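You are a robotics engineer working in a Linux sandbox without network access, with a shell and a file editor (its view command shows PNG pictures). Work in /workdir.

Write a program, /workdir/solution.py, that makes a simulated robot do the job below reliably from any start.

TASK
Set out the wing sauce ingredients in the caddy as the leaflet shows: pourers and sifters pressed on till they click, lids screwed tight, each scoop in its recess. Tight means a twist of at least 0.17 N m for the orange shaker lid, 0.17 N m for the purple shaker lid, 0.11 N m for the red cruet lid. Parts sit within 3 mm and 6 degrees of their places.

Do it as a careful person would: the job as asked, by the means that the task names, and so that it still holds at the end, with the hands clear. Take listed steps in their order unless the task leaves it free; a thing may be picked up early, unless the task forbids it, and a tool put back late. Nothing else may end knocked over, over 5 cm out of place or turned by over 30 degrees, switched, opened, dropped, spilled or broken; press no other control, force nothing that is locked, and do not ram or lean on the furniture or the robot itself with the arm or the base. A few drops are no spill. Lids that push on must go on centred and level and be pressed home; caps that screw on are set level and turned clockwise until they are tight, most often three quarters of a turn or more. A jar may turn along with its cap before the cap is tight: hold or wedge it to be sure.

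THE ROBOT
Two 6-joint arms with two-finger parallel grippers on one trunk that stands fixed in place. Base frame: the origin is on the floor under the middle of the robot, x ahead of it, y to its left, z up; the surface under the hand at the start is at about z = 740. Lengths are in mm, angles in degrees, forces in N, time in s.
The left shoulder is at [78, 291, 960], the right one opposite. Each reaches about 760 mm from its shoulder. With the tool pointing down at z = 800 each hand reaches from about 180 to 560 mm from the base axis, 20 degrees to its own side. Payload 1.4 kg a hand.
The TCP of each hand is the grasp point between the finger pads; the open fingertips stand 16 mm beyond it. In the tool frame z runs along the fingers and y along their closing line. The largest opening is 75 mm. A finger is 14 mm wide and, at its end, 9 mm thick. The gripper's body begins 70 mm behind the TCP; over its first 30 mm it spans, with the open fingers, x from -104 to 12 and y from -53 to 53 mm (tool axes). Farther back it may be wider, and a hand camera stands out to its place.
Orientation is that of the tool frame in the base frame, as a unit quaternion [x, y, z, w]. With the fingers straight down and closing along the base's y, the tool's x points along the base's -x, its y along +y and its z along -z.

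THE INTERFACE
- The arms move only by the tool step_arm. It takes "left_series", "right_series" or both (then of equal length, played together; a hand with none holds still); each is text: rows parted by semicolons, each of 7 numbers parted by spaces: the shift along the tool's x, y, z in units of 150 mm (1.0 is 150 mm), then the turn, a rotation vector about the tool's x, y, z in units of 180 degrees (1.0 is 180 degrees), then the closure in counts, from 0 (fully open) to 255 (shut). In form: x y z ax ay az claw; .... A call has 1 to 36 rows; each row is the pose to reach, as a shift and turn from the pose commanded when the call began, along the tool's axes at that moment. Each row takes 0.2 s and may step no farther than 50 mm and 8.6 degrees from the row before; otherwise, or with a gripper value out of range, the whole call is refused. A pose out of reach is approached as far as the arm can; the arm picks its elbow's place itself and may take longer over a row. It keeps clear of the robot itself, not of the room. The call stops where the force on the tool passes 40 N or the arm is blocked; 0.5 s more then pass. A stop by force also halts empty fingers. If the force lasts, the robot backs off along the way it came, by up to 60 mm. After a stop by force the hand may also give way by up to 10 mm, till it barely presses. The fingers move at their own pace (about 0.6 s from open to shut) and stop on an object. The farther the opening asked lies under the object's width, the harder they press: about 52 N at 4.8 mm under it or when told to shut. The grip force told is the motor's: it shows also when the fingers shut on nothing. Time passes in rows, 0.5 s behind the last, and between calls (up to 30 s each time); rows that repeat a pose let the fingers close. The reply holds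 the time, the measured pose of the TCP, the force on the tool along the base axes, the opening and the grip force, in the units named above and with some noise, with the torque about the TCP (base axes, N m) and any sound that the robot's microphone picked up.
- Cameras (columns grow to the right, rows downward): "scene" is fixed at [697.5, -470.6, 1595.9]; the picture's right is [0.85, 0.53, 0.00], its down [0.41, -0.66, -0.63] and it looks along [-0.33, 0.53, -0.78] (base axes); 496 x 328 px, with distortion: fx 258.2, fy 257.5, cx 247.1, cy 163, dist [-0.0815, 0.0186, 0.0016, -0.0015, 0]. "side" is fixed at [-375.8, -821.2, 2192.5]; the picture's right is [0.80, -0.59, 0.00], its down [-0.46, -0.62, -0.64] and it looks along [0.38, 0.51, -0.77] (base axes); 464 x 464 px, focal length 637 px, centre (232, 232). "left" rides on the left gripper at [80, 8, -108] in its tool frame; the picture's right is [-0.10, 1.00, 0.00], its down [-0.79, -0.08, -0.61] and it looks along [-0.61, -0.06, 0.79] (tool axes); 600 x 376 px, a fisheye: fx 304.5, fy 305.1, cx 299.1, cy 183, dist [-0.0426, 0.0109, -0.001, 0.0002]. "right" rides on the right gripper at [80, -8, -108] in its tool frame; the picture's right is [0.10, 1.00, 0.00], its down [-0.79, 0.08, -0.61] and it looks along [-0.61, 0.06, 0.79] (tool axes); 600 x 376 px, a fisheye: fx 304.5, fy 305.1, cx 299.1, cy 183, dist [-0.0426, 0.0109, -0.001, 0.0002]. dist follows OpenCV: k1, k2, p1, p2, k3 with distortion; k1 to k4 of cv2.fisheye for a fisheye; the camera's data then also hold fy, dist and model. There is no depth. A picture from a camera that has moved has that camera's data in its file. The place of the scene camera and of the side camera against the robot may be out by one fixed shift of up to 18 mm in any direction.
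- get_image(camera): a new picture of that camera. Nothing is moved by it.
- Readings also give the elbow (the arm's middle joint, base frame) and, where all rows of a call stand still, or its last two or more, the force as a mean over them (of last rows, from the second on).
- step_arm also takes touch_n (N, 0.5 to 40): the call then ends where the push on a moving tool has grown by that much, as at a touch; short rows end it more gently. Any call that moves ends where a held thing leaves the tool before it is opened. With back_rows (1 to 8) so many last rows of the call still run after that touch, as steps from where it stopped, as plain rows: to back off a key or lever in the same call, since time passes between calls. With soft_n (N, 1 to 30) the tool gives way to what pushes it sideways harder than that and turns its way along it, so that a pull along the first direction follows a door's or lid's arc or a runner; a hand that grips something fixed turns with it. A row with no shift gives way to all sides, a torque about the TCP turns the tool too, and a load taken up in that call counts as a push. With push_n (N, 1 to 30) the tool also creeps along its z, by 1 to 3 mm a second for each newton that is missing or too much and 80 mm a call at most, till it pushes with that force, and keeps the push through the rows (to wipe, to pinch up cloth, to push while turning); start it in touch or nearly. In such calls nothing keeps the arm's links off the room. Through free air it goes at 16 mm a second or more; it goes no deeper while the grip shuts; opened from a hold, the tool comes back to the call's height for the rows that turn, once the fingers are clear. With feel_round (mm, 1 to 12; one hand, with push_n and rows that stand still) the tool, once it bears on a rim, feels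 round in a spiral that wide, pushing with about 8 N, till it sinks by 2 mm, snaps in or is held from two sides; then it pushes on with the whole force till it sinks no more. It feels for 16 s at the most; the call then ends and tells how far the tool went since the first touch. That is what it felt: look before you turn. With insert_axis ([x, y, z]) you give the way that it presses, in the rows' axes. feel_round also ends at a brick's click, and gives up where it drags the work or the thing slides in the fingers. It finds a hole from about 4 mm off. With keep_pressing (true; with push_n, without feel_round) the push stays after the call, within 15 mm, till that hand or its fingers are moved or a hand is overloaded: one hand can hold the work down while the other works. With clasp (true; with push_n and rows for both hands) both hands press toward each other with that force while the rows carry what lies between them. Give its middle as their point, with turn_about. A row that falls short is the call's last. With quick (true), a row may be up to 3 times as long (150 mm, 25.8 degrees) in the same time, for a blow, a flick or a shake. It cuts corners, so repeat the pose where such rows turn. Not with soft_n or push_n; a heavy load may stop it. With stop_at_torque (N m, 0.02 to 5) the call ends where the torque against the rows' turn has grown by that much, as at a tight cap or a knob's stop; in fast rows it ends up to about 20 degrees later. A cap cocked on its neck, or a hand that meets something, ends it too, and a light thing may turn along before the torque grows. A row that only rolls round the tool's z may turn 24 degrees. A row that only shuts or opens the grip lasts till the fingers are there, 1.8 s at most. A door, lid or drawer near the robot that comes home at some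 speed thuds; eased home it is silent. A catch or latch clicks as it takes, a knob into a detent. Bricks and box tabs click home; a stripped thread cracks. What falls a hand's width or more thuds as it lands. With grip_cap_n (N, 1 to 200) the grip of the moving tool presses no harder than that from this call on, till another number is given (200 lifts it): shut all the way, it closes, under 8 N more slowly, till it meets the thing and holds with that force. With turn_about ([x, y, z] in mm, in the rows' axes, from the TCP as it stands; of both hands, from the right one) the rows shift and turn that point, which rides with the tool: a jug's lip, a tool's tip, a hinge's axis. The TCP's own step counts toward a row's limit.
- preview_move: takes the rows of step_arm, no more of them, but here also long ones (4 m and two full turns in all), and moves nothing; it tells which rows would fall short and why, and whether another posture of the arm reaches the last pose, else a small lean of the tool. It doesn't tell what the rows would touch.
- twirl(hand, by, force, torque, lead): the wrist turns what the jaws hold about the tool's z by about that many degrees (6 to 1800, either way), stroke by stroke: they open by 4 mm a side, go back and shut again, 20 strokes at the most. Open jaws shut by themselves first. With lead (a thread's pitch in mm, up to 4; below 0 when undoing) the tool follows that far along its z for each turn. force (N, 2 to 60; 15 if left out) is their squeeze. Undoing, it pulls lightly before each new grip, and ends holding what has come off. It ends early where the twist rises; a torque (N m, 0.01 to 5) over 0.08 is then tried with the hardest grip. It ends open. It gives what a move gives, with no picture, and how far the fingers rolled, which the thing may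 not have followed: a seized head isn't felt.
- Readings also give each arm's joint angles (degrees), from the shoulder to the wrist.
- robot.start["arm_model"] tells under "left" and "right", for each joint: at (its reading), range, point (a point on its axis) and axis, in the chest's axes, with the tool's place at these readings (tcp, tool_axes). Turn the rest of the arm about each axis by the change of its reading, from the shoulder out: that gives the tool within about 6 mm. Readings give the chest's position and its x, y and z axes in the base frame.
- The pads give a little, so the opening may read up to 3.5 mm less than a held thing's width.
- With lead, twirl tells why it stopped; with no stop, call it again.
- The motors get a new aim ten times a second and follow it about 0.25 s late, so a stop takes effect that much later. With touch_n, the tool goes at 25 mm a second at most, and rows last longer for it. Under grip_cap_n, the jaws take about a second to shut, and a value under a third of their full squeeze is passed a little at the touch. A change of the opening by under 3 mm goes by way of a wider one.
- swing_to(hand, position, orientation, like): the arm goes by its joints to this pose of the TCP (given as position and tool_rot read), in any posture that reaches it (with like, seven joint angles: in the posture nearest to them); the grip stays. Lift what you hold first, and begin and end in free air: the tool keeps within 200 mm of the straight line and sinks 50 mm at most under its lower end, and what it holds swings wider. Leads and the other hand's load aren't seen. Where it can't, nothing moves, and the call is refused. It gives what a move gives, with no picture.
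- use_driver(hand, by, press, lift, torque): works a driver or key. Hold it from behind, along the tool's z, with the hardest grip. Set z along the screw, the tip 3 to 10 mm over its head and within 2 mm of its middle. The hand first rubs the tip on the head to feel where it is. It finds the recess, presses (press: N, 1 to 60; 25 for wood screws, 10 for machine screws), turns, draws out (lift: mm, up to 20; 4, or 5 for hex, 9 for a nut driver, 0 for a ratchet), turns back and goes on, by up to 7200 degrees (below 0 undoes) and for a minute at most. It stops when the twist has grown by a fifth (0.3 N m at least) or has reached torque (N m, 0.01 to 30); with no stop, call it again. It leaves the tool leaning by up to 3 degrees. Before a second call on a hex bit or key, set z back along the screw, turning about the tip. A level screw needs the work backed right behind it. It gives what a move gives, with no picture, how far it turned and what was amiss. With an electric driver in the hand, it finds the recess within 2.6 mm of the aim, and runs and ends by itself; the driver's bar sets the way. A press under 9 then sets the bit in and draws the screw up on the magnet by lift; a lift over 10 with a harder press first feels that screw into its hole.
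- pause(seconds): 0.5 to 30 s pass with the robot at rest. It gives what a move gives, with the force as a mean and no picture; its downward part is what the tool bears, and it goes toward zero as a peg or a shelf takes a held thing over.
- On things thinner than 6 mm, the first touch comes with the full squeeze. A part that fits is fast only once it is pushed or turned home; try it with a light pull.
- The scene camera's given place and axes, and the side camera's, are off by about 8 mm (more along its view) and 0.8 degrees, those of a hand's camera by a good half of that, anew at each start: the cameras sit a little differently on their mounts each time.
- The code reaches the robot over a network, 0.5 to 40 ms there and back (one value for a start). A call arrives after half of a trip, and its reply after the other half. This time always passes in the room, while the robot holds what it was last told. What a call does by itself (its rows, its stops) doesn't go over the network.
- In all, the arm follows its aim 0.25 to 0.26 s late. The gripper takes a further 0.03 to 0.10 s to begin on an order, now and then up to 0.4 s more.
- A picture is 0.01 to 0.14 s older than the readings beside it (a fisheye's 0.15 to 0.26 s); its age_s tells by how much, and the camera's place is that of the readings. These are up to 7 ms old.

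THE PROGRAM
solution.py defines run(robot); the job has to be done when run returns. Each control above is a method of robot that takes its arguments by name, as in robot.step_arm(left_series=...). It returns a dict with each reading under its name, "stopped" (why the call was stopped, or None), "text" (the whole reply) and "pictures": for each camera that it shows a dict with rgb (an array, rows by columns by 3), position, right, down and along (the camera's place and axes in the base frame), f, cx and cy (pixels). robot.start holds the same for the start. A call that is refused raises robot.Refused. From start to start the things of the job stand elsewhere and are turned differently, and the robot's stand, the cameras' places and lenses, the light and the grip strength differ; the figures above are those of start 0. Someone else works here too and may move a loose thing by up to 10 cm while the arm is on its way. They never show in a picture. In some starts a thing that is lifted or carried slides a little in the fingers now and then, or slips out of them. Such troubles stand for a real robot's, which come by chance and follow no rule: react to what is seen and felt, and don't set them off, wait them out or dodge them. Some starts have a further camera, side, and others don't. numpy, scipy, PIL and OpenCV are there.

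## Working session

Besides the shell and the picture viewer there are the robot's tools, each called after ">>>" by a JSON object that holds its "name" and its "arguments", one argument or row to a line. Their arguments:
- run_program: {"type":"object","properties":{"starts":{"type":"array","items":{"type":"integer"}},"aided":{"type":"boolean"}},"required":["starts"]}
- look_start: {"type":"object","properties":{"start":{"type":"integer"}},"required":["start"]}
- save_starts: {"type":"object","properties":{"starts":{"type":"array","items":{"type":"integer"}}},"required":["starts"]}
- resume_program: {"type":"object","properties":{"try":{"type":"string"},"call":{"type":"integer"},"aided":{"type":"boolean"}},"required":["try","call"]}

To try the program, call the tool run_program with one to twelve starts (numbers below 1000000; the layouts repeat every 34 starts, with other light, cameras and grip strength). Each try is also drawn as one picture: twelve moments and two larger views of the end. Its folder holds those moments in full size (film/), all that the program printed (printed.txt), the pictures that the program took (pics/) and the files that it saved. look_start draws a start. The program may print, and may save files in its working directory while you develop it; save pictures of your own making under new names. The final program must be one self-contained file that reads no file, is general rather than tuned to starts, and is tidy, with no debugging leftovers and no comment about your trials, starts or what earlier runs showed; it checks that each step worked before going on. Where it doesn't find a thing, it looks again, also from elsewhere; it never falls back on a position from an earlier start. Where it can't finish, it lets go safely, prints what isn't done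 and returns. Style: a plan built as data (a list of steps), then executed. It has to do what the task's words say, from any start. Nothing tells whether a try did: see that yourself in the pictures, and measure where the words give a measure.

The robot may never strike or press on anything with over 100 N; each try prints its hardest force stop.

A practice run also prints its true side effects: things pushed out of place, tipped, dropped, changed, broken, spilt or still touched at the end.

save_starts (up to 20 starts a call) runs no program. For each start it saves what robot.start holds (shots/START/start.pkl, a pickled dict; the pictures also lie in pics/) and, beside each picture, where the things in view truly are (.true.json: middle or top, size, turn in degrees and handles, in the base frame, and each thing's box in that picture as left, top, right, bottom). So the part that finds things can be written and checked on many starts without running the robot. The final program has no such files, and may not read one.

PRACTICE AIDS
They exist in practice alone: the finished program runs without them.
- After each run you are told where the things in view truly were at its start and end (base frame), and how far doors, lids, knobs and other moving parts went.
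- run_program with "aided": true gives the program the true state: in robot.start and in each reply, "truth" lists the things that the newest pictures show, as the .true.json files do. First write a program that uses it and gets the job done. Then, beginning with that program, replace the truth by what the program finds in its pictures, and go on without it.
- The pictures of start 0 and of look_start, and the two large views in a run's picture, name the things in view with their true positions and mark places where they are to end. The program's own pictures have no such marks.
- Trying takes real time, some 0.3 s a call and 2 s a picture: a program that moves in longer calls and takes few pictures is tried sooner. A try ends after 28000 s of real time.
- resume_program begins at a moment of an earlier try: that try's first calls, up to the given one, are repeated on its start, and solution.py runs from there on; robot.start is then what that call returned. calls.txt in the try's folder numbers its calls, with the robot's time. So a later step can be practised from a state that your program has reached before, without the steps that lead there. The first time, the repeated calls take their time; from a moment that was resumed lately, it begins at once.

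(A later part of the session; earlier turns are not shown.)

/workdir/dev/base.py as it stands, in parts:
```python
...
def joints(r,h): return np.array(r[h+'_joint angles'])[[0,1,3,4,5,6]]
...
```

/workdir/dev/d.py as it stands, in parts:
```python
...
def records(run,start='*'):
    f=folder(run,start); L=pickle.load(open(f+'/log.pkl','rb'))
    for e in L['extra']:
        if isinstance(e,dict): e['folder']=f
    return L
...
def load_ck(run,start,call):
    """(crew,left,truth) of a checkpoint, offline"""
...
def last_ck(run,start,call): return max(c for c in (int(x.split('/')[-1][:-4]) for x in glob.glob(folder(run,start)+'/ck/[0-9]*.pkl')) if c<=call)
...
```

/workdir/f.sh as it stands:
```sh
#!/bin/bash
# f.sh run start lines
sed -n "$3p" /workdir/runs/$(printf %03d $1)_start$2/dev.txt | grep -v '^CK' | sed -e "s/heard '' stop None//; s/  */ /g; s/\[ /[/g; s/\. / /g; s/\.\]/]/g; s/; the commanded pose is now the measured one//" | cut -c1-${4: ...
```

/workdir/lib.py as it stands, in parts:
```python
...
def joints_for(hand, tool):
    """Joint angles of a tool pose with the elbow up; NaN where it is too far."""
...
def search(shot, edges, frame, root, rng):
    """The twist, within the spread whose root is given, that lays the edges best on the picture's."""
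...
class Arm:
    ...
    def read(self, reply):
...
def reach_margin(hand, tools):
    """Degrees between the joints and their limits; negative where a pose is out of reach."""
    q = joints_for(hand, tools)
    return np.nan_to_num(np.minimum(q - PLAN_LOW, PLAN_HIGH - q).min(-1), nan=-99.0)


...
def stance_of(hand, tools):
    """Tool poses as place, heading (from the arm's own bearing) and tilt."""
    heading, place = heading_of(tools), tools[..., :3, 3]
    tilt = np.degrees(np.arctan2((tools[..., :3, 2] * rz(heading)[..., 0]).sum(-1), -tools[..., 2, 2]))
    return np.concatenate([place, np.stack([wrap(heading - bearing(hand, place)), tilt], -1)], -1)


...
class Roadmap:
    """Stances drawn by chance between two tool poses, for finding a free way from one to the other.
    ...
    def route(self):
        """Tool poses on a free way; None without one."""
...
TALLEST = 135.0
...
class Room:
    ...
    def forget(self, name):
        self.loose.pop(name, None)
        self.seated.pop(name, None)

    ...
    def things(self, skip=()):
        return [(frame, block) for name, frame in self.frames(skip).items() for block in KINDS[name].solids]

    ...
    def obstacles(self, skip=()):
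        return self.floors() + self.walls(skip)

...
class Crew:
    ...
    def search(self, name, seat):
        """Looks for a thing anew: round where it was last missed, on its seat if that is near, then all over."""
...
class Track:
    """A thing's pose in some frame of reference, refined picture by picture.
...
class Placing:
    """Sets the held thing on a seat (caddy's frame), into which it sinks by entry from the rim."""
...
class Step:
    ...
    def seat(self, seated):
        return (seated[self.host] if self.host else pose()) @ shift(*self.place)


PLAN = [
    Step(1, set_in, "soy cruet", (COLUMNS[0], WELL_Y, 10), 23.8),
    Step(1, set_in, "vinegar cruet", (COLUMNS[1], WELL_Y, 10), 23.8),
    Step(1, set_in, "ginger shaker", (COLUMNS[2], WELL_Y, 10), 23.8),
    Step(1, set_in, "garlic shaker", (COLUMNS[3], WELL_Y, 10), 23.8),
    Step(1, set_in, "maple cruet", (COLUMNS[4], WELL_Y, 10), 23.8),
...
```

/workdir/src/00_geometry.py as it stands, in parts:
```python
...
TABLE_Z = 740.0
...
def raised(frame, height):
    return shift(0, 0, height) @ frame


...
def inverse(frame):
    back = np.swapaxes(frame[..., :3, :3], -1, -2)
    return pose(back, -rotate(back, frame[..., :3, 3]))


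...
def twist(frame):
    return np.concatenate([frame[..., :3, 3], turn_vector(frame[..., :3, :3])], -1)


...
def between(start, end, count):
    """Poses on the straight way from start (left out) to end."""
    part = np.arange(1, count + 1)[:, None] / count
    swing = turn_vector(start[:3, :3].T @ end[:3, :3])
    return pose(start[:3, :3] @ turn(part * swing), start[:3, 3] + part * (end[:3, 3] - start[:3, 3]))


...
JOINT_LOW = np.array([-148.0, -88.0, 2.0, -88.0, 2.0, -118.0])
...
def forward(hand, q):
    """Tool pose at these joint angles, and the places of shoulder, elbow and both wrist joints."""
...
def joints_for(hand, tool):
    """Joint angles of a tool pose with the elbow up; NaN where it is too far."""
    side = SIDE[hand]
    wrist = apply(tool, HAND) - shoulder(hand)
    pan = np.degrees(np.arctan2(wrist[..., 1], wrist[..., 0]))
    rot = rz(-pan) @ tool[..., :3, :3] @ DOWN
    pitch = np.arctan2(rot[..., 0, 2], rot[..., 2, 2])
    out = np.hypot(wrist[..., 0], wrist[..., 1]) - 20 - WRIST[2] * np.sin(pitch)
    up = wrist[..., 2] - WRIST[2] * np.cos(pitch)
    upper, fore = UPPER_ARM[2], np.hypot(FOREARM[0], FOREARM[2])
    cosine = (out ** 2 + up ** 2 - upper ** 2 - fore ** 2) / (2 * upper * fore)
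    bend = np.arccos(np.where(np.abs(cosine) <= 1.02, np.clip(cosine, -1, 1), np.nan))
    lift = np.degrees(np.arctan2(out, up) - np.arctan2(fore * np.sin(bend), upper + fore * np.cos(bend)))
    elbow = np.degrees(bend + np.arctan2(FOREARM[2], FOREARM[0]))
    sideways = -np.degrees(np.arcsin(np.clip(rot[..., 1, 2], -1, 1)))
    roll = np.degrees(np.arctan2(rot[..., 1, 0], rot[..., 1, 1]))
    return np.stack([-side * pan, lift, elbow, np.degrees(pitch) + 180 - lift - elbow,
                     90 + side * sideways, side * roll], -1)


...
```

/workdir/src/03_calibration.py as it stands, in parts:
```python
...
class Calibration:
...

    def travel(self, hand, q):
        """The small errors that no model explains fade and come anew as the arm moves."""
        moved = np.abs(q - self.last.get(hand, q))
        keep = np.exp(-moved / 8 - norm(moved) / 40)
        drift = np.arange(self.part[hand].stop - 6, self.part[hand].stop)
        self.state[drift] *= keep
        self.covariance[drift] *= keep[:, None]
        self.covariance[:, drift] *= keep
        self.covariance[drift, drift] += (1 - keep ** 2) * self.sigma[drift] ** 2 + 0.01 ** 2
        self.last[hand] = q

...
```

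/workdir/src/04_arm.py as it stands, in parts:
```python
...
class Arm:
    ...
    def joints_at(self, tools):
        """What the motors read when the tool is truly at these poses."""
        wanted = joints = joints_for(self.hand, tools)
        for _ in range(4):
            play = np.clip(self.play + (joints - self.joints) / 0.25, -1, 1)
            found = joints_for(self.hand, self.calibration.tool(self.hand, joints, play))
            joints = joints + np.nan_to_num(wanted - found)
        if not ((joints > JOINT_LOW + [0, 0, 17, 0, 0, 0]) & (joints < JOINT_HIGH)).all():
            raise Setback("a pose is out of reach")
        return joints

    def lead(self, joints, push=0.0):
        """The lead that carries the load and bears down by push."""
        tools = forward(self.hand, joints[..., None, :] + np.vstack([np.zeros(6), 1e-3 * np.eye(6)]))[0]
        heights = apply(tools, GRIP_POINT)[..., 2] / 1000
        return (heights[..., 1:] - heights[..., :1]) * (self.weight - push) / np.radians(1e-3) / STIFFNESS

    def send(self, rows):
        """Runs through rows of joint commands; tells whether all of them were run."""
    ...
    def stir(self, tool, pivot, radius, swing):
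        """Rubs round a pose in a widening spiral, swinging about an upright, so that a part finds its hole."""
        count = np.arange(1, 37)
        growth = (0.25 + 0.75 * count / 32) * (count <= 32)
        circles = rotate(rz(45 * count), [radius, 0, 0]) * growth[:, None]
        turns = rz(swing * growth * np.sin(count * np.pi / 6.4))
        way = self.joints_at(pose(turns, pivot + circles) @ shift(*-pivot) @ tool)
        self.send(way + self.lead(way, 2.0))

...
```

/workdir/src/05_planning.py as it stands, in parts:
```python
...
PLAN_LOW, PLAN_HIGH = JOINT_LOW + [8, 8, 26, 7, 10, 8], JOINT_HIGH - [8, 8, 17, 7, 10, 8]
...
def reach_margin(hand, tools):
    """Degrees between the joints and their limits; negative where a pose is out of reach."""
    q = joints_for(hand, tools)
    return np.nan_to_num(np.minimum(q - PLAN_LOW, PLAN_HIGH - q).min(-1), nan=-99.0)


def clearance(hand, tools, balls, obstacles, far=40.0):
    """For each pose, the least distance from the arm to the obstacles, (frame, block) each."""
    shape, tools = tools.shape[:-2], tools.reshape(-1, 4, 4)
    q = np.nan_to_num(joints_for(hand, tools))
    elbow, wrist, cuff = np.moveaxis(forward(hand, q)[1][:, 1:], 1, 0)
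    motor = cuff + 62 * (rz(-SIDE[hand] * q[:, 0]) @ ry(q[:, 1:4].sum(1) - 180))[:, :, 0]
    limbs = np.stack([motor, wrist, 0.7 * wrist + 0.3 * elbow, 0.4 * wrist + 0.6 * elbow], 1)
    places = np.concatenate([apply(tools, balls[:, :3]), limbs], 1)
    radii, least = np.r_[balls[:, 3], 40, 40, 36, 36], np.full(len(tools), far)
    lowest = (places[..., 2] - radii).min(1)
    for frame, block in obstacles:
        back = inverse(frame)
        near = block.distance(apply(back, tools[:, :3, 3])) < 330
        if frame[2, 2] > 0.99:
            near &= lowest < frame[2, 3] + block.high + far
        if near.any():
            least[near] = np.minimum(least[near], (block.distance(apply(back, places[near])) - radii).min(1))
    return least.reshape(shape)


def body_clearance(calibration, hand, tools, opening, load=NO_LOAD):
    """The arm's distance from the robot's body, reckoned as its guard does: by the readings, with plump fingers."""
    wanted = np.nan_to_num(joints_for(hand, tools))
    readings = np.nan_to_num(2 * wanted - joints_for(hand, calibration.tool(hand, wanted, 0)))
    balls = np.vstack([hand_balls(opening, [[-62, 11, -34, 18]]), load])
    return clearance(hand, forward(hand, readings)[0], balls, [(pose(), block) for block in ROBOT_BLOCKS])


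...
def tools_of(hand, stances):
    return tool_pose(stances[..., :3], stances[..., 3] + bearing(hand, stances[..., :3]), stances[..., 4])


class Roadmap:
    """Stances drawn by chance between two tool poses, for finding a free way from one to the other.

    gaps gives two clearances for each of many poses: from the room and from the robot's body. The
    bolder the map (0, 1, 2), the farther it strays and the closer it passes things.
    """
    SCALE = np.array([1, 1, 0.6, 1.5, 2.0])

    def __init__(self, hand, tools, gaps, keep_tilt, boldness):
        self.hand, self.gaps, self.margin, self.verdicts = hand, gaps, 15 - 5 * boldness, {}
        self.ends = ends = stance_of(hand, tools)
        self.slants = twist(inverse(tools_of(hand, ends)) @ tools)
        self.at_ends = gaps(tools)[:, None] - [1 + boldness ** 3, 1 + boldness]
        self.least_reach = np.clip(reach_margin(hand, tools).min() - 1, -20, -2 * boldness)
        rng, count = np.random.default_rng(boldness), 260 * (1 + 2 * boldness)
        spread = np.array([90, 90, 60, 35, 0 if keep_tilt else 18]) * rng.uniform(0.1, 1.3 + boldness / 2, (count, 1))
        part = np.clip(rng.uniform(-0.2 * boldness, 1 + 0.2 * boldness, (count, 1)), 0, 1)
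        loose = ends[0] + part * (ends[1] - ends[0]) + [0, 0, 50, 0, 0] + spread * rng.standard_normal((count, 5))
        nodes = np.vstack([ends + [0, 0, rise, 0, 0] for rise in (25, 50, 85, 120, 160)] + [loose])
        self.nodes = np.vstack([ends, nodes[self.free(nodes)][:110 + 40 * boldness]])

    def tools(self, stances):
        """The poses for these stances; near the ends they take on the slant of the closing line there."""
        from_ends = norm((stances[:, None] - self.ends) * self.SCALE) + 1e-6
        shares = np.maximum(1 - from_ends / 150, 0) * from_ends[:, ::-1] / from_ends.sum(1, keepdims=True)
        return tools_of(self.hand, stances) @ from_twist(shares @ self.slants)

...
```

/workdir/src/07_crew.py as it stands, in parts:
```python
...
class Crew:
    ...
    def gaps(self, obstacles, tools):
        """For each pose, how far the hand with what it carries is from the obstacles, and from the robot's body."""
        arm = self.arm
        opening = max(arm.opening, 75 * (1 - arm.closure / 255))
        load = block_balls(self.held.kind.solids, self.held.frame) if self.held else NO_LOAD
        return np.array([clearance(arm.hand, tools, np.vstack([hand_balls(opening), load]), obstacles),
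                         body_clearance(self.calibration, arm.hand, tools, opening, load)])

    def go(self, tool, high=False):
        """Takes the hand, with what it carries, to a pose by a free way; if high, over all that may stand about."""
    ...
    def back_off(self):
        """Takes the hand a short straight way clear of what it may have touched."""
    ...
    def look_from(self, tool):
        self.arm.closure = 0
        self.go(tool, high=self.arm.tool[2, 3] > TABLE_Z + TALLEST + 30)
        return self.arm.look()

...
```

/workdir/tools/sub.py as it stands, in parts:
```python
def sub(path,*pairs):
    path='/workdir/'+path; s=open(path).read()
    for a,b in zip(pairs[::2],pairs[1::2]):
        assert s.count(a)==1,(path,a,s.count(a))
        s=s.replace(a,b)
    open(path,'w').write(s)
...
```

```bash
cd /workdir; ./f.sh 33 35 58,96 150 | grep -v caddy; ./f.sh 33 35 123,160 150 | grep -v caddy; ./f.sh 33 35 168,186 150 | grep -v caddy
```

```text
196 take garlic left
199 see garlic ok sup 0.65 seen 0.92 ch [-1.1 -0 1 0 -0.1 -0.2] lean 0.1 err [-0.8 -1.9 1 ]
203 see garlic ok sup 0.61 seen 0.97 ch [0.3 0.3 -0.4 -0.1 -0.1 -0.2] lean 0.2 err [-1.2 -1.8 0.6]
208 closed off [0.5 0.7 -0.5] opening 42.1 / 42.7 F [-0.2 -0 1.7]
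210 see garlic ok sup 0.61 seen 0.90 ch [0.2 -0.4 0.2 -0.2 -0.2 0.2] lean 0.4 err [-1 -0.5 1 ]
211 taken stance [457 500 869 -45 37] open 42.1 in hand [53.4 -0.3 80.4] F [-0.2 0.1 -2.4] true [-477 -27 31] yaw -69 tilt 1
211 approach off [-102.3 539.9 23 -0.4 -0.1 20.9] push -0.6 [-45 37] true [-477 -27 31] yaw -69 tilt 1
garlic shaker: a pose is out of reach
215 see garlic ok sup 0.63 seen 0.90 ch [0.1 -0.2 0.1 -0.1 -0.1 -0 ] lean 0.3 err [-1 -0.9 0.6]
218 see garlic ok sup 0.63 seen 0.90 ch [0.1 -0.1 0 -0.1 -0.1 -0 ] lean 0.1 err [-1.5 -1.6 1 ]
218 approach off [0.3 0.2 11.3 0 0.1 -0.2] push -0.1 [-45 37] true [-476 -26 11] yaw -69 tilt 1
222 descend off [3.7 0.1 -0.2 -0.1 -0.5 0 ] push 4.7 true [-478 -23 0] yaw -69 tilt 0
224 let_go off [0.3 -0 -1.2 0 -0.1 0.1] push -0.0 true [-478 -23 0] yaw -69 tilt 0
225 take garlic left
228 see garlic ok sup 0.65 seen 0.89 ch [-0.4 0.3 -0.2 -0 -0 -0 ] lean 0.0 err [0.2 -2.2 -0.2]
232 see garlic ok sup 0.55 seen 0.95 ch [-0.1 -0.1 0 -0 -0.1 -0 ] lean 0.1 err [0.3 -2.2 -0.2]
235 closed off [0.1 0.6 -1 ] opening 42.0 / 42.7 F [-0.3 -0.2 0.7]
237 see garlic ok sup 0.54 seen 0.88 ch [-0.2 -0.3 -0.1 -0.1 -0.2 -0.2] lean 0.3 err [-0.1 -1.3 -0.4]
238 STOP stopped in row 7 (left hand): the held thing left the tool F [0.6 0.1 -0.4] [469 503 879 -15 43]
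garlic shaker: stopped in row 7 (left hand): the held thing left the tool
249 take garlic left
252 see garlic ok sup 0.67 seen 0.90 ch [-1.4 -0.2 -0.2 -0.1 -0 -1.9] lean 0.1 err [-0 -2.2 -0.2]
256 see garlic ok sup 0.56 seen 0.95 ch [-0.5 -0.9 0.4 0 -0.1 0 ] lean 0.1 err [1 -2.4 0.2]
259 closed off [-0.8 -0.1 -1.2] opening 42.2 / 42.7 F [-0.7 -0.1 0.8]
261 see garlic ok sup 0.55 seen 0.90 ch [0.1 -0.1 -0 -0.1 -0.3 -0.2] lean 0.3 err [1 -2 0.2]
262 taken stance [459 499 869 -15 41] open 42.2 in hand [57.5 -0 76.7] F [-0.2 -0.2 -2.7] true [-480 -21 32] yaw -69 tilt 0
265 see garlic ok sup 0.50 seen 0.92 ch [-0 0.3 -0.1 -0 0 -0.9] lean 0.8 err [-1.3 -1.5 2.8]
268 see garlic ok sup 0.54 seen 0.91 ch [0 -0.1 -0.1 0 -0 -0.4] lean 0.7 err [-0.7 -2.4 1.1]
268 approach off [-1.6 0.8 30.1 0.5 0.5 -0.8] push -0.1 [26 40] true [63 75 39] yaw -92 tilt 1
277 descend off [1.7 -0.9 23.2 -0.3 -0.5 -0.1] push 0.1 true [66 77 34] yaw -91 tilt 0

324 take maple left
327 see maple ok sup 0.75 seen 0.66 ch [0.8 0.9 -0.9 -0 0 0.8] lean 0.0 err [-0.7 0.3 -0.9]
331 see maple ok sup 0.61 seen 0.85 ch [-0.4 -0.5 0.9 -0 0.1 -0.4] lean 0.1 err [-0.2 0.7 0 ]
334 closed off [-1.4 0.1 -0.8] opening 22.1 / 22.9 F [-1.3 0.5 0.9]
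336 see maple ok sup 0.66 seen 0.70 ch [-0.3 -0 -0.1 -0.2 -0.2 0.2] lean 0.2 err [-0 1.5 0.5]
337 STOP stopped in row 7 (left hand): the held thing left the tool F [-0.4 -0.2 -1.3] [559 276 924 40 52]
maple cruet: stopped in row 7 (left hand): the held thing left the tool
348 take maple left
351 see maple ok sup 0.75 seen 0.74 ch [0.5 1.2 -0.2 -0 -0 -0.8] lean 0.0 err [-1.5 1.5 -0.2]
355 see maple ok sup 0.63 seen 0.85 ch [0.2 -0.5 0.4 -0 -0 -0.3] lean 0.1 err [-0.9 1.6 0.1]
358 closed off [-0.6 0.7 -1.4] opening 21.7 / 22.9 F [-1.1 0.5 0.2]
360 see maple ok sup 0.66 seen 0.69 ch [0 -0.2 -0.1 0.2 -0.2 -0.2] lean 0.2 err [-0.8 1.8 0.4]
361 taken stance [548 277 906 44 49] open 21.7 in hand [88.2 -0.8 88.2] F [-0 -0.3 -3.4] true [-257 58 40] yaw 170 tilt 1
361 approach off [-387 -14 31.8 0.9 -1 79.7] push 0.3 [44 49] true [-257 58 40] yaw 170 tilt 1
maple cruet: a pose is out of reach
365 see maple ok sup 0.66 seen 0.69 ch [0 0.1 0 0.1 -0.1 -0.3] lean 0.6 err [0 1.7 1.2]
368 see maple ok sup 0.64 seen 0.69 ch [0 0 0 0 -0 -0.1] lean 0.4 err [-0.2 1.9 1.4]
368 approach off [2.3 0.6 13.3 0.2 -0.4 -0.2] push 1.0 [44 48] true [-259 55 16] yaw 171 tilt 0
372 descend off [2.6 0.4 0.6 0.1 -0.6 0.1] push 2.8 true [-259 56 4] yaw 171 tilt 0
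374 let_go off [-2.8 0.9 -1.6 0.1 0.6 0.2] push 0.3 true [-258 56 4] yaw 171 tilt 0
375 take maple left
378 see maple ok sup 0.69 seen 0.64 ch [-0.1 -0.7 0.4 0 -0 1.4] lean 0.0 err [-1 0.2 0.4]
382 see maple ok sup 0.61 seen 0.82 ch [0.2 0 -0.3 0 -0 0.4] lean 0.1 err [-1 0.4 0.2]
385 closed off [-0 1.3 -1.5] opening 21.9 / 22.9 F [-0.3 -0.1 0.2]
387 see maple ok sup 0.63 seen 0.69 ch [-0.3 0.2 -0.1 -0 -0.2 -1.2] lean 0.3 err [-2.1 1.1 0.3]
388 taken stance [548 281 907 16 58] open 21.9 in hand [99.3 -0.2 73.3] F [0.5 0.1 -3.5] true [-259 61 42] yaw 171 tilt 1
391 see maple ok sup 0.64 seen 0.67 ch [0.2 -0.5 0.1 0 0.1 0.5] lean 1.0 err [2.2 -0.3 1.4]
394 see maple ok sup 0.62 seen 0.67 ch [-0 -0 -0.1 0 0 0.1] lean 0.5 err [0.3 -0.1 2.7]
394 approach off [-0.8 -2.3 29.7 -0.5 0.2 0 ] push 0.9 [-30 56] true [128 72 37] yaw 90 tilt 1
403 descend off [1.3 -0.3 21.3 0.1 -0.3 -0.1] push 1.9 true [130 75 31] yaw 89 tilt 0

412 take soy left
415 see soy ok sup 0.67 seen 0.67 ch [-3.4 -2 -0.7 0 -0 -0 ] lean 0.0 err [-0.4 0.3 -0.7]
421 see soy ok sup 0.59 seen 0.83 ch [-0.1 0.4 0.4 -0.1 0.1 0 ] lean 0.1 err [-0.9 0.1 -0.4]
424 closed off [0.3 0 0.2] opening 17.8 / 19.0 F [0.7 -0.2 0.3]
426 see soy ok sup 0.59 seen 0.70 ch [0 0 -0 0 0.1 -0 ] lean 0.2 err [-0.8 1.3 -0.3]
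427 STOP stopped in row 7 (left hand): the held thing left the tool F [-0.2 -0.3 -0.1] [731 336 918 -3 56]
soy cruet: stopped in row 7 (left hand): the held thing left the tool
438 take soy left
441 see soy ok sup 0.71 seen 0.60 ch [-0.7 -1.2 -0.4 -0 -0 -0 ] lean 0.0 err [-0.8 0.2 -0.4]
445 see soy ok sup 0.64 seen 0.84 ch [-0 -0.3 0.7 0.1 0.1 0 ] lean 0.1 err [-0.5 0.2 0.3]
450 closed off [-2.4 0.4 -3.1] opening 17.8 / 19.0 F [0.4 0 0.1]
452 see soy ok sup 0.64 seen 0.68 ch [-0.2 -0.1 -0.2 -0 -0 -0 ] lean 0.1 err [-0.4 1.4 1 ]
453 taken stance [720 335 890 -13 52] open 17.8 in hand [84.3 0.2 78.2] F [-1.4 -0.2 -2.6] true [-307 235 33] yaw 90 tilt 0
456 see soy ok sup 0.58 seen 0.66 ch [-0.6 0.1 -0.5 0.1 -0 0 ] lean 0.3 err [0.4 1.4 2.1]
```

```bash
cd /workdir; grep -E "left the tool" runs/03[23]_start*/dev.txt | grep STOP | sed -e 's/runs.//; s/.dev.txt//; s/the held thing left the tool; the commanded pose is now the measured one//; s/  */ /g' | cut -c1-150; grep -c taken runs/03[23]_start*/dev.txt
```

```text
032_start35:122 STOP stopped in row 14 (left hand): F [ 1.6 -0.2 -0.3] [422. 262. 875. -1. 33.]
032_start35:185 STOP stopped in row 11 (left hand): F [1.5 0. 0.9] [476. 208. 960. 27. 38.]
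032_start35:751 STOP stopped in row 11 (right hand): F [ 2. -0.8 0.4] [ 647. -139. 884. 18. 46.]
032_start37:393 STOP stopped in row 8 (left hand): F [-1.7 0.4 -0.2] [492. 395. 912. -3. 21.]
033_start35:85 STOP stopped in row 10 (left hand): F [ 1.4 -1.2 -0.6] [522. 104. 893. 6. 34.]
033_start35:238 STOP stopped in row 7 (left hand): F [ 0.6 0.1 -0.4] [469. 503. 879. -15. 43.]
033_start35:337 STOP stopped in row 7 (left hand): F [-0.4 -0.2 -1.3] [559. 276. 924. 40. 52.]
033_start35:427 STOP stopped in row 7 (left hand): F [-0.2 -0.3 -0.1] [731. 336. 918. -3. 56.]
033_start43:964 STOP stopped in row 12 (left hand): F [-1.2 1.3 0.3] [413. 134. 885. 44. 40.]
runs/032_start35/dev.txt:18
runs/032_start36/dev.txt:18
runs/032_start37/dev.txt:22
runs/032_start41/dev.txt:19
runs/032_start43/dev.txt:17
runs/032_start45/dev.txt:20
runs/032_start53/dev.txt:24
runs/032_start60/dev.txt:22
runs/033_start35/dev.txt:21
runs/033_start43/dev.txt:21
```

```bash
cd /workdir; ./py <<'E'
L=records(33,35)
for c in (236,237,238,239,240,335,336,337,338,339,426,427,428):
    e=L['log'][c-1]; r=e[2]
    print(c,e[0] if isinstance(e[0],str) else e[0],e[1] if not isinstance(e[1],dict) else list(e[1])[:2],{k:r.get(k) for k in ('clock','left_width','left_grasp_force','heard')})
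for c in (867,868,869,870):
    e=L['log'][c-1]; r=e[2]; print(c,{k:r.get(k) for k in ('clock','right_position','right_contact_force','right_mean force','right_width','heard','stopped')})
E
```

```text
236 pause ['seconds'] {'clock': 463.6, 'left_width': 42.0, 'left_grasp_force': 55.0, 'heard': None}
237 get_image ['camera'] {'clock': None, 'left_width': None, 'left_grasp_force': None, 'heard': None}
238 step_arm [] {'clock': 467.9, 'left_width': 0.0, 'left_grasp_force': 42.4, 'heard': None}
239 step_arm [] {'clock': 469.4, 'left_width': 11.1, 'left_grasp_force': 0.1, 'heard': None}
240 step_arm [] {'clock': 471.6, 'left_width': 11.1, 'left_grasp_force': 0.1, 'heard': None}
335 pause ['seconds'] {'clock': 626.3, 'left_width': 22.1, 'left_grasp_force': 55.1, 'heard': None}
336 get_image ['camera'] {'clock': None, 'left_width': None, 'left_grasp_force': None, 'heard': None}
337 step_arm [] {'clock': 630.1, 'left_width': 0.0, 'left_grasp_force': 42.5, 'heard': None}
338 step_arm [] {'clock': 631.6, 'left_width': 11.1, 'left_grasp_force': 0.1, 'heard': None}
339 step_arm [] {'clock': 633.8, 'left_width': 11.1, 'left_grasp_force': 0.1, 'heard': None}
426 get_image ['camera'] {'clock': None, 'left_width': None, 'left_grasp_force': None, 'heard': None}
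427 step_arm [] {'clock': 774.9, 'left_width': 0.0, 'left_grasp_force': 42.0, 'heard': None}
428 step_arm [] {'clock': 776.4, 'left_width': 10.9, 'left_grasp_force': 0.1, 'heard': None}
867 {'clock': 1563.2, 'right_position': [574.4, 14.0, 860.7], 'right_contact_force': [0.4, 0.3, 1.8], 'right_mean force': [0.41, -0.21, 1.35], 'right_width': 40.5, 'heard': None, 'stopped': None}
868 {'clock': 1565.3, 'right_position': [576.6, 14.1, 903.2], 'right_contact_force': [1.6, 0.0, -0.2], 'right_mean force': [-0.08, -0.28, 0.06], 'right_width': 40.5, 'heard': None, 'stopped': None}
869 {'clock': 1572.5, 'right_position': [584.7, -452.7, 799.3], 'right_contact_force': [-0.6, -0.1, -0.5], 'right_mean force': [-1.95, 0.4, -0.06], 'right_width': 40.2, 'heard': None, 'stopped': None}
870 {'clock': 1573.5, 'right_position': [584.7, -452.7, 799.3], 'right_contact_force': [-0.8, 0.0, 0.5], 'right_mean force': [-1.35, 0.29, -0.25], 'right_width': 40.2, 'heard': None, 'stopped': None}
```

```bash
cd /workdir; ./py <<'E'
L=records(33,35)
for e in L['extra']:
    if isinstance(e,tuple) and e[0]=='held' and 855<=e[1]<=872:
        _,n,name,tool,frame,t,op,cad=e; F=tool@frame
        r=L['log'][n-1][2]
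        print(n,F[:3,3].round(1),t['centre'],t['tilt'],t['yaw'],op,r.get('right_contact_force'),r.get('right_moment'),r.get('clock'))
E
```

```text
855 [574.3  27.9 841.8] [578.0, 11.0, 851.0] 1 -174.0 40.5 [-0.2, -0.1, 2.2] [0.03, 0.04, 0.01] 1540.5
856 [575.7  29.  842. ] [580.0, 12.0, 851.0] 0 -175.0 40.5 [0.9, 0.1, 0.8] [0.03, 0.02, 0.0] 1542.0
857 [576.8  29.2 847.6] [580.0, 12.0, 857.0] 0 -175.0 40.5 [-0.5, 0.1, -1.0] [0.05, -0.03, -0.01] 1543.3
858 [575.   26.1 845.2] [572.0, 16.0, 854.0] 1 -175.0 40.5 [1.4, -0.2, -0.9] [0.0, 0.0, 0.06] 1544.9
859 [574.   26.6 843.6] [571.0, 16.0, 852.0] 1 -175.0 40.5 [1.6, 0.6, 0.0] [-0.02, 0.0, 0.03] 1546.0
860 [573.8  26.9 844.9] [571.0, 16.0, 855.0] 1 -175.0 40.5 [-0.9, -0.7, -0.9] [0.01, 0.04, -0.01] 1547.1
861 [575.5  27.8 845.4] [573.0, 17.0, 855.0] 0 -175.0 40.5 [-0.2, 0.8, -0.3] [-0.01, 0.02, -0.03] 1548.2
862 [573.3  27.  843.1] [570.0, 17.0, 852.0] 1 -175.0 40.5 [-0.5, -0.7, 0.5] [0.01, 0.03, -0.01] 1549.4
863 [573.7  27.1 845.3] [570.0, 17.0, 855.0] 1 -175.0 40.5 [-0.6, -0.9, 0.0] [0.02, 0.03, -0.03] 1550.5
864 [575.4  28.3 842.5] [572.0, 18.0, 852.0] 0 -175.0 40.5 [0.3, 1.0, -0.3] [0.01, 0.0, 0.03] 1552.2
865 [576.4  28.7 841.7] [573.0, 19.0, 851.0] 0 -175.0 40.5 [-0.6, -0.7, 0.0] [0.0, -0.02, 0.01] 1553.9
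866 [574.8  27.3 841.7] [572.0, 17.0, 851.0] 0 -175.0 40.5 [0.5, -0.3, 2.6] [-0.02, -0.07, -0.03] 1561.7
867 [576.1  28.6 841.8] [573.0, 18.0, 851.0] 0 -175.0 40.5 [0.4, 0.3, 1.8] [-0.02, 0.03, -0.01] 1563.2
868 [574.6  31.7 884.2] [579.0, 21.0, 904.0] 2 -175.0 40.5 [1.6, 0.0, -0.2] [-0.01, 0.06, 0.03] 1565.3
869 [ 598.4 -442.8  779.2] [587.0, -457.0, 783.0] 2 59.0 40.2 [-0.6, -0.1, -0.5] [-0.01, 0.03, 0.0] 1572.5
872 [ 593.7 -447.1  754.6] [584.0, -462.0, 764.0] 2 59.0 40.2 [-1.5, 0.3, 0.1] [0.01, 0.02, 0.0] 1575.8
```

View /workdir/runs/033_start35/film.png

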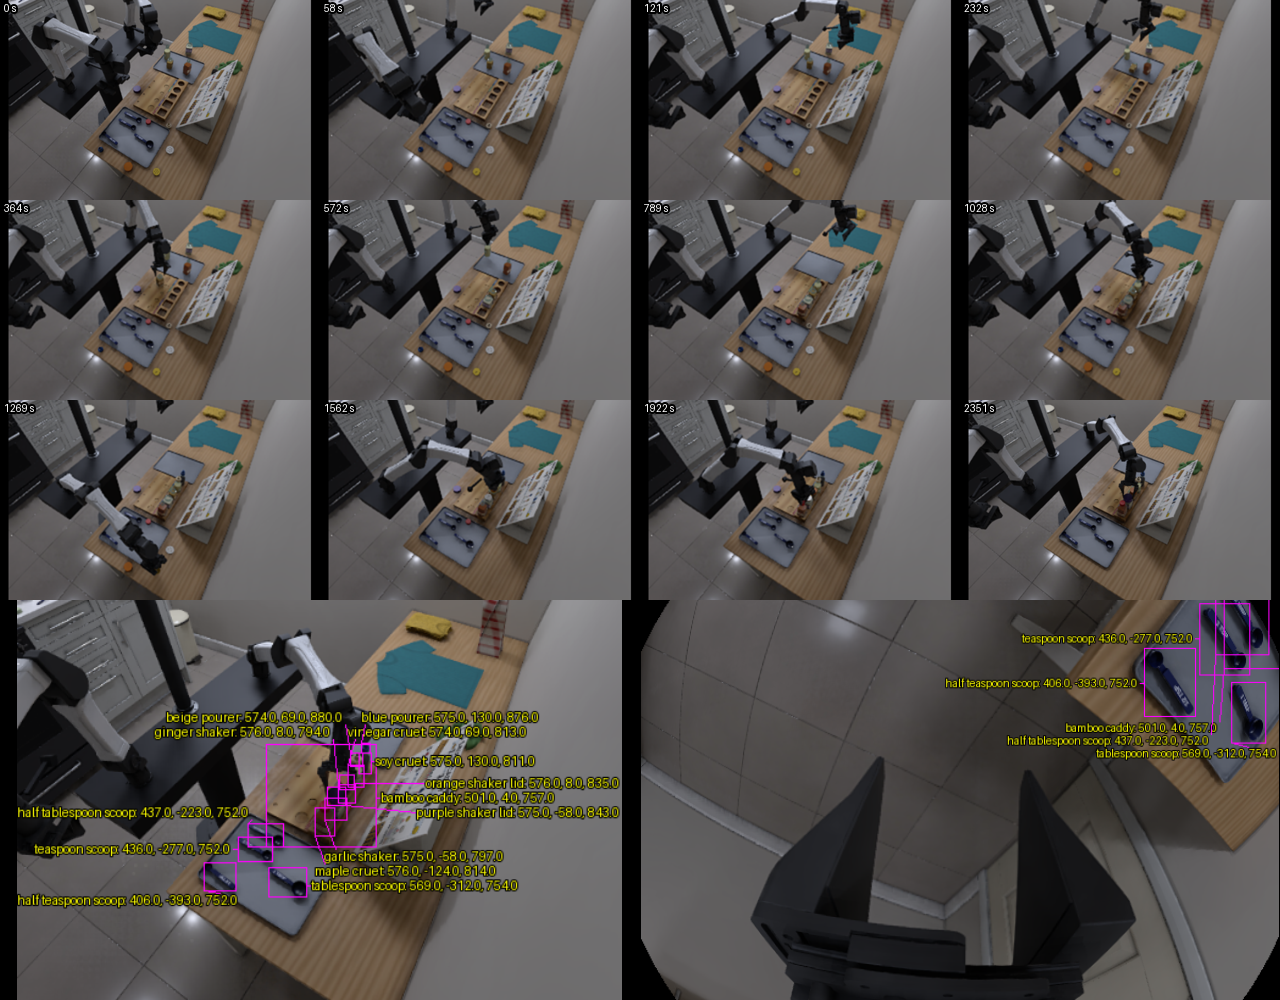

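```bash
cd /workdir; ./py <<'E'
L=records(33,35)
for call,name in ((211,'garlic shaker'),(361,'maple cruet')):
    crew,left,truth=load_ck(33,35,last_ck(33,35,call))
    h=[e for e in L['extra'] if isinstance(e,tuple) and e[0]=='held' and e[1]==call][0]
    arm=crew.arm=crew.arms['left']; r=L['log'][call-1][2]; arm.read(r)
    held=Track(name,h[4],(1,1,1,1)); held.opening=60; held.width=arm.opening; crew.held=held; crew.room.forget(name); arm.closure=255
    step=[s for s in PLAN if s.name==name][0]; p=Placing(crew,step.seat({}),step.entry); goal=p.tool(step.entry+35)
    print('goal',stance_of('left',goal).round(),joints_for('left',goal).round(),reach_margin('left',goal),p.possible)
    gaps=partial(crew.gaps,crew.room.obstacles())
    for b in range(3):
        way=Roadmap('left',np.array([arm.tool,goal]),gaps,True,b).route()
        if way is not None: break
    q=joints_for('left',way); print(b,len(way),'min',q.min(0).round(),'max',q.max(0).round())
    wanted=joints=q
    for _ in range(4):
        play=np.clip(arm.play+(joints-arm.joints)/0.25,-1,1); found=joints_for('left',crew.calibration.tool('left',joints,play)); joints=joints+np.nan_to_num(wanted-found)
    print(' readings min',joints.min(0).round(),'max',joints.max(0).round())
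    print(crew.calibration.state[:11].round(1))
E
```

```text
goal [572. -37. 905.  -5.  37.] [33. 64. 29. 51. 87. -5.] 0.5300112095075846 True
0 76 min [-32.  18.  29.  25.  62. -45.] max [ 33.  64. 109.  51.  87.  -5.]
 readings min [-30.  18.  18.  24.  64. -43.] max [ 34.  69. 108.  55.  86.  -3.]
[ 1.3  1.  -5.5  0.1 -1.6 -1.2  0.4  0.3  1.6 -0.  -1.5]
goal [ 572. -103.  933.   -0.   48.] [38. 63. 29. 40. 90. -0.] 0.9594772939630971 True
0 60 min [ 12.  15.  29.  16.  72. -18.] max [ 38.  63. 102.  40. 126.  40.]
 readings min [ 14.  16.  16.  16.  71. -15.] max [ 39.  69. 100.  45. 125.  42.]
[ 1.4  1.4 -5.6  0.1 -1.6 -1.1  0.3  0.3  1.9 -0.  -1.6]
```

```bash
cd /workdir; cp -r src dev/old/src_033; grep -n "reach_margin\|nan_to_num\|body_clearance\|Roadmap(" src/*.py | cut -c1-170; cat tools/sub.py
```

```text
src/04_arm.py:63:            joints = joints + np.nan_to_num(wanted - found)
src/05_planning.py:34:def reach_margin(hand, tools):
src/05_planning.py:37:    return np.nan_to_num(np.minimum(q - PLAN_LOW, PLAN_HIGH - q).min(-1), nan=-99.0)
src/05_planning.py:43:    q = np.nan_to_num(joints_for(hand, tools))
src/05_planning.py:60:def body_clearance(calibration, hand, tools, opening, load=NO_LOAD):
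src/05_planning.py:62:    wanted = np.nan_to_num(joints_for(hand, tools))
src/05_planning.py:63:    readings = np.nan_to_num(2 * wanted - joints_for(hand, calibration.tool(hand, wanted, 0)))
src/05_planning.py:96:        self.least_reach = np.clip(reach_margin(hand, tools).min() - 1, -20, -2 * boldness)
src/05_planning.py:113:        return (reach_margin(self.hand, tools) > self.least_reach) & (self.gaps(tools) > needed).all(0)
src/07_crew.py:24:                         body_clearance(self.calibration, arm.hand, tools, opening, load)])
src/07_crew.py:31:        for boldness in range(3) if reach_margin(arm.hand, tool) > -8 else ():
src/07_crew.py:32:            way = Roadmap(arm.hand, np.array([arm.tool, tool]), gaps, filled, boldness).route()
src/07_crew.py:44:            margins = np.vstack([self.gaps(obstacles, tools), reach_margin(arm.hand, tools) + 10])
src/07_crew.py:73:        tools = tools[reach_margin(hand, tools) > 0]
src/07_crew.py:75:        tools = tools[body_clearance(self.calibration, hand, tools, 75) > 25]
src/08_holds.py:58:    reach = np.minimum(reach_margin(hand, tools), reach_margin(hand, raised(tools, 50)))
src/08_holds.py:68:        body = body_clearance(room.calibration, hand, able, opening)
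def sub(path,*pairs):
    path='/workdir/'+path; s=open(path).read()
    for a,b in zip(pairs[::2],pairs[1::2]):
        assert s.count(a)==1,(path,a,s.count(a))
        s=s.replace(a,b)
    open(path,'w').write(s)
def between(path,a,b,new):
    path='/workdir/'+path; s=open(path).read(); i=s.index(a); j=s.index(b,i) if b else len(s)
    open(path,'w').write(s[:i]+new+s[j:])
```

```bash
cd /workdir; PYTHONPATH=$PYTHONPATH:/workdir/tools python3 - <<'E'
from sub import *
sub('src/00_geometry.py','''with the elbow up; NaN where it is too far."""''','''with the elbow up; where it is too far, the arm is straight."""''',
'''np.arccos(np.where(np.abs(cosine) <= 1.02, np.clip(cosine, -1, 1), np.nan))''','''np.arccos(np.clip(cosine, -1, 1))''')
sub('src/03_calibration.py','''    def travel(self, hand, q):''','''    def readings(self, hand, tools, guess=None, play=0.0):
        """What the motors read when the tool is truly at these poses; the better the guess, the closer."""
        q = joints_for(hand, tools) if guess is None else guess
        return joints_for(hand, forward(hand, q)[0] @ inverse(self.tool(hand, q, play)) @ tools)

    def travel(self, hand, q):''')
between('src/04_arm.py','''        """What the motors read when''','''        if not ((joints > JOINT_LOW''','''        joints = self.calibration.readings(self.hand, tools)
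        for _ in range(4):
            play = np.clip(self.play + (joints - self.joints) / 0.25, -1, 1)
            joints = self.calibration.readings(self.hand, tools, joints, play)
''')
sub('src/04_arm.py','self.send(way + self.lead(way, 2.0))','self.send(way + self.lead(way, 1.0))')
between('src/05_planning.py','def reach_margin','def clearance','''def reach_margin(calibration, hand, tools):
    """Degrees between the joints and their limits; negative where a pose is out of reach."""
    q = calibration.readings(hand, tools)
    return np.minimum(q - PLAN_LOW, PLAN_HIGH - q).min(-1)


''')
sub('src/05_planning.py','q = np.nan_to_num(joints_for(hand, tools))\n    elbow','q = joints_for(hand, tools)\n    elbow',
'''    wanted = np.nan_to_num(joints_for(hand, tools))
    readings = np.nan_to_num(2 * wanted - joints_for(hand, calibration.tool(hand, wanted, 0)))
''','''    read = forward(hand, calibration.readings(hand, tools))[0]
''','clearance(hand, forward(hand, readings)[0], balls,','clearance(hand, read, balls,',
'''    gaps gives two clearances for each of many poses: from the room and from the robot's body. The
    bolder the map (0, 1, 2), the farther it strays and the closer it passes things.''',
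'''    gaps gives three margins for each of many poses: from the room, the robot's body and the joints' limits.
    The bolder the map (0, 1, 2), the farther it strays and the closer it passes things.''',
'''gaps(tools)[:, None] - [1 + boldness ** 3, 1 + boldness]
        self.least_reach = np.clip(reach_margin(hand, tools).min() - 1, -20, -2 * boldness)
''','''gaps(tools)[:, None] - [1 + boldness ** 3, 1 + boldness]
''',
'''        return (reach_margin(self.hand, tools) > self.least_reach) & (self.gaps(tools) > needed).all(0)''',
'''        return (self.gaps(tools) > needed).all(0)''')
sub('src/07_crew.py','''"""For each pose, how far the hand with what it carries is from the obstacles, and from the robot's body."""''',
'''"""For each pose, how far the hand and its load are from the obstacles, the robot's body and its limits."""''',
'''                         body_clearance(self.calibration, arm.hand, tools, opening, load)])''',
'''                         body_clearance(self.calibration, arm.hand, tools, opening, load),
                         15 + 2 * reach_margin(self.calibration, arm.hand, tools)])''',
'if reach_margin(arm.hand, tool) > -8 else','if reach_margin(self.calibration, arm.hand, tool) > -7 else',
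'margins = np.vstack([self.gaps(obstacles, tools), reach_margin(arm.hand, tools) + 10])','margins = self.gaps(obstacles, tools)',
'tools = tools[reach_margin(hand, tools) > 0]','tools = tools[reach_margin(self.calibration, hand, tools) > 4]',
'''        self.arm.closure = 0
        self.go(tool, high=self.arm.tool[2, 3] > TABLE_Z + TALLEST + 30)
''','''        """A picture from this pose, or from as far as the hand gets."""
        self.arm.closure = 0
        try:
            self.go(tool, high=self.arm.tool[2, 3] > TABLE_Z + TALLEST + 30)
        except Setback:
            self.back_off()
''')
sub('src/08_holds.py','reach = np.minimum(reach_margin(hand, tools), reach_margin(hand, raised(tools, 50)))',
'reach = reach_margin(room.calibration, hand, np.array([tools, raised(tools, 50)])).min(0)')
E
python3 build.py lib; ./py <<'E'
crew,left,truth=load_ck(33,35,196); arm=crew.arms['left']
rng=np.random.default_rng(0); st=rng.uniform([200,-100,780,-80,0],[750,600,950,80,65],(3000,5)); T=tools_of('left',st)
t=time.time(); m=reach_margin(crew.calibration,'left',T); print(time.time()-t); ok=m>-7; q1=crew.calibration.readings('left',T[ok]); q=q1
for k in range(6):
    q=crew.calibration.readings('left',T[ok],q); e=twist(inverse(crew.calibration.tool('left',q,0))@T[ok]); print(k,np.abs(e).max(0).round(3),q[:,2].min())
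i=np.argsort(q1[:,2])[:12]; print(q1[i,2],q[i,2])
E
```

```text
0.022818803787231445
0 [0.06 0.04 0.01 0.01 0.01 0.01] 22.532642779940026
1 [0. 0. 0. 0. 0. 0.] 22.441684281409895
2 [0. 0. 0. 0. 0. 0.] 22.446794022227373
3 [0. 0. 0. 0. 0. 0.] 22.446584127621303
4 [0. 0. 0. 0. 0. 0.] 22.446591997418306
5 [0. 0. 0. 0. 0. 0.] 22.446591730883792
[21.27 21.89 23.75 24.12 25.03 25.25 25.25 25.31 25.42 25.86 26.15 26.34] [22.45 22.88 24.56 24.76 25.61 26.12 25.99 25.79 25.79 26.6  26.7  26.74]
```

```bash
cd /workdir; python3 - <<'E'
import re,glob,numpy as np,collections
D=collections.defaultdict(list)
for f in sorted(glob.glob('runs/03[23]_start*/dev.txt')):
    n=None
    for l in open(f):
        m=re.match(r'\d+ take (\S+)',l)
        if m: n=m[1]
        m=re.search(r'descend off \[(.*?)\].*true \[(.*?)\] yaw (\S+) tilt (\S+)',l)
        if m:
            o=np.array(m[1].split(),float); t=np.array(m[2].split(),float)
            if n in('hTB','hts','ts','TB') and abs(t[1])<8 and min(abs(t[0]-x) for x in (-63.9,-2.9,63.1,129.1))<8 and abs(float(m[3]))<10 and f.startswith('runs/033'): D['scoop'].append((round(o[2],1),t[2],m[4]))
            if n in('yellow','white') and t[2]>80: D['sifter'].append((round(o[2],1),t[2]-(91.3 if n=='yellow' else 97.3)))
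print(sorted(D['scoop'])); print(sorted((a,round(b)) for a,b in D['sifter']))
E
```

```text
[(np.float64(-1.4), np.float64(14.5), '2'), (np.float64(-0.9), np.float64(14.0), '1'), (np.float64(-0.6), np.float64(13.0), '0'), (np.float64(0.0), np.float64(13.0), '1'), (np.float64(6.3), np.float64(19.0), '2')]
[(np.float64(0.5), 2), (np.float64(0.6), 1), (np.float64(1.3), 1), (np.float64(1.3), 2), (np.float64(1.5), 1), (np.float64(1.6), 2), (np.float64(1.9), 1), (np.float64(2.2), 2), (np.float64(2.3), 1), (np.float64(2.3), 1), (np.float64(2.4), 1), (np.float64(2.4), 2), (np.float64(2.6), 1), (np.float64(2.6), 2), (np.float64(2.8), 2), (np.float64(2.8), 2), (np.float64(2.8), 2), (np.float64(2.9), 1), (np.float64(3.0), 2), (np.float64(3.3), 2), (np.float64(4.1), 4), (np.float64(4.8), 5), (np.float64(5.5), 5), (np.float64(5.6), 4), (np.float64(5.9), 5), (np.float64(6.3), 6), (np.float64(6.7), 5), (np.float64(7.0), 6), (np.float64(7.7), 7), (np.float64(7.7), 7), (np.float64(7.8), 7), (np.float64(7.8), 7), (np.float64(7.9), 7), (np.float64(7.9), 7), (np.float64(8.1), 7), (np.float64(8.1), 7), (np.float64(8.3), 7), (np.float64(8.5), 8), (np.float64(11.0), 10)]
```

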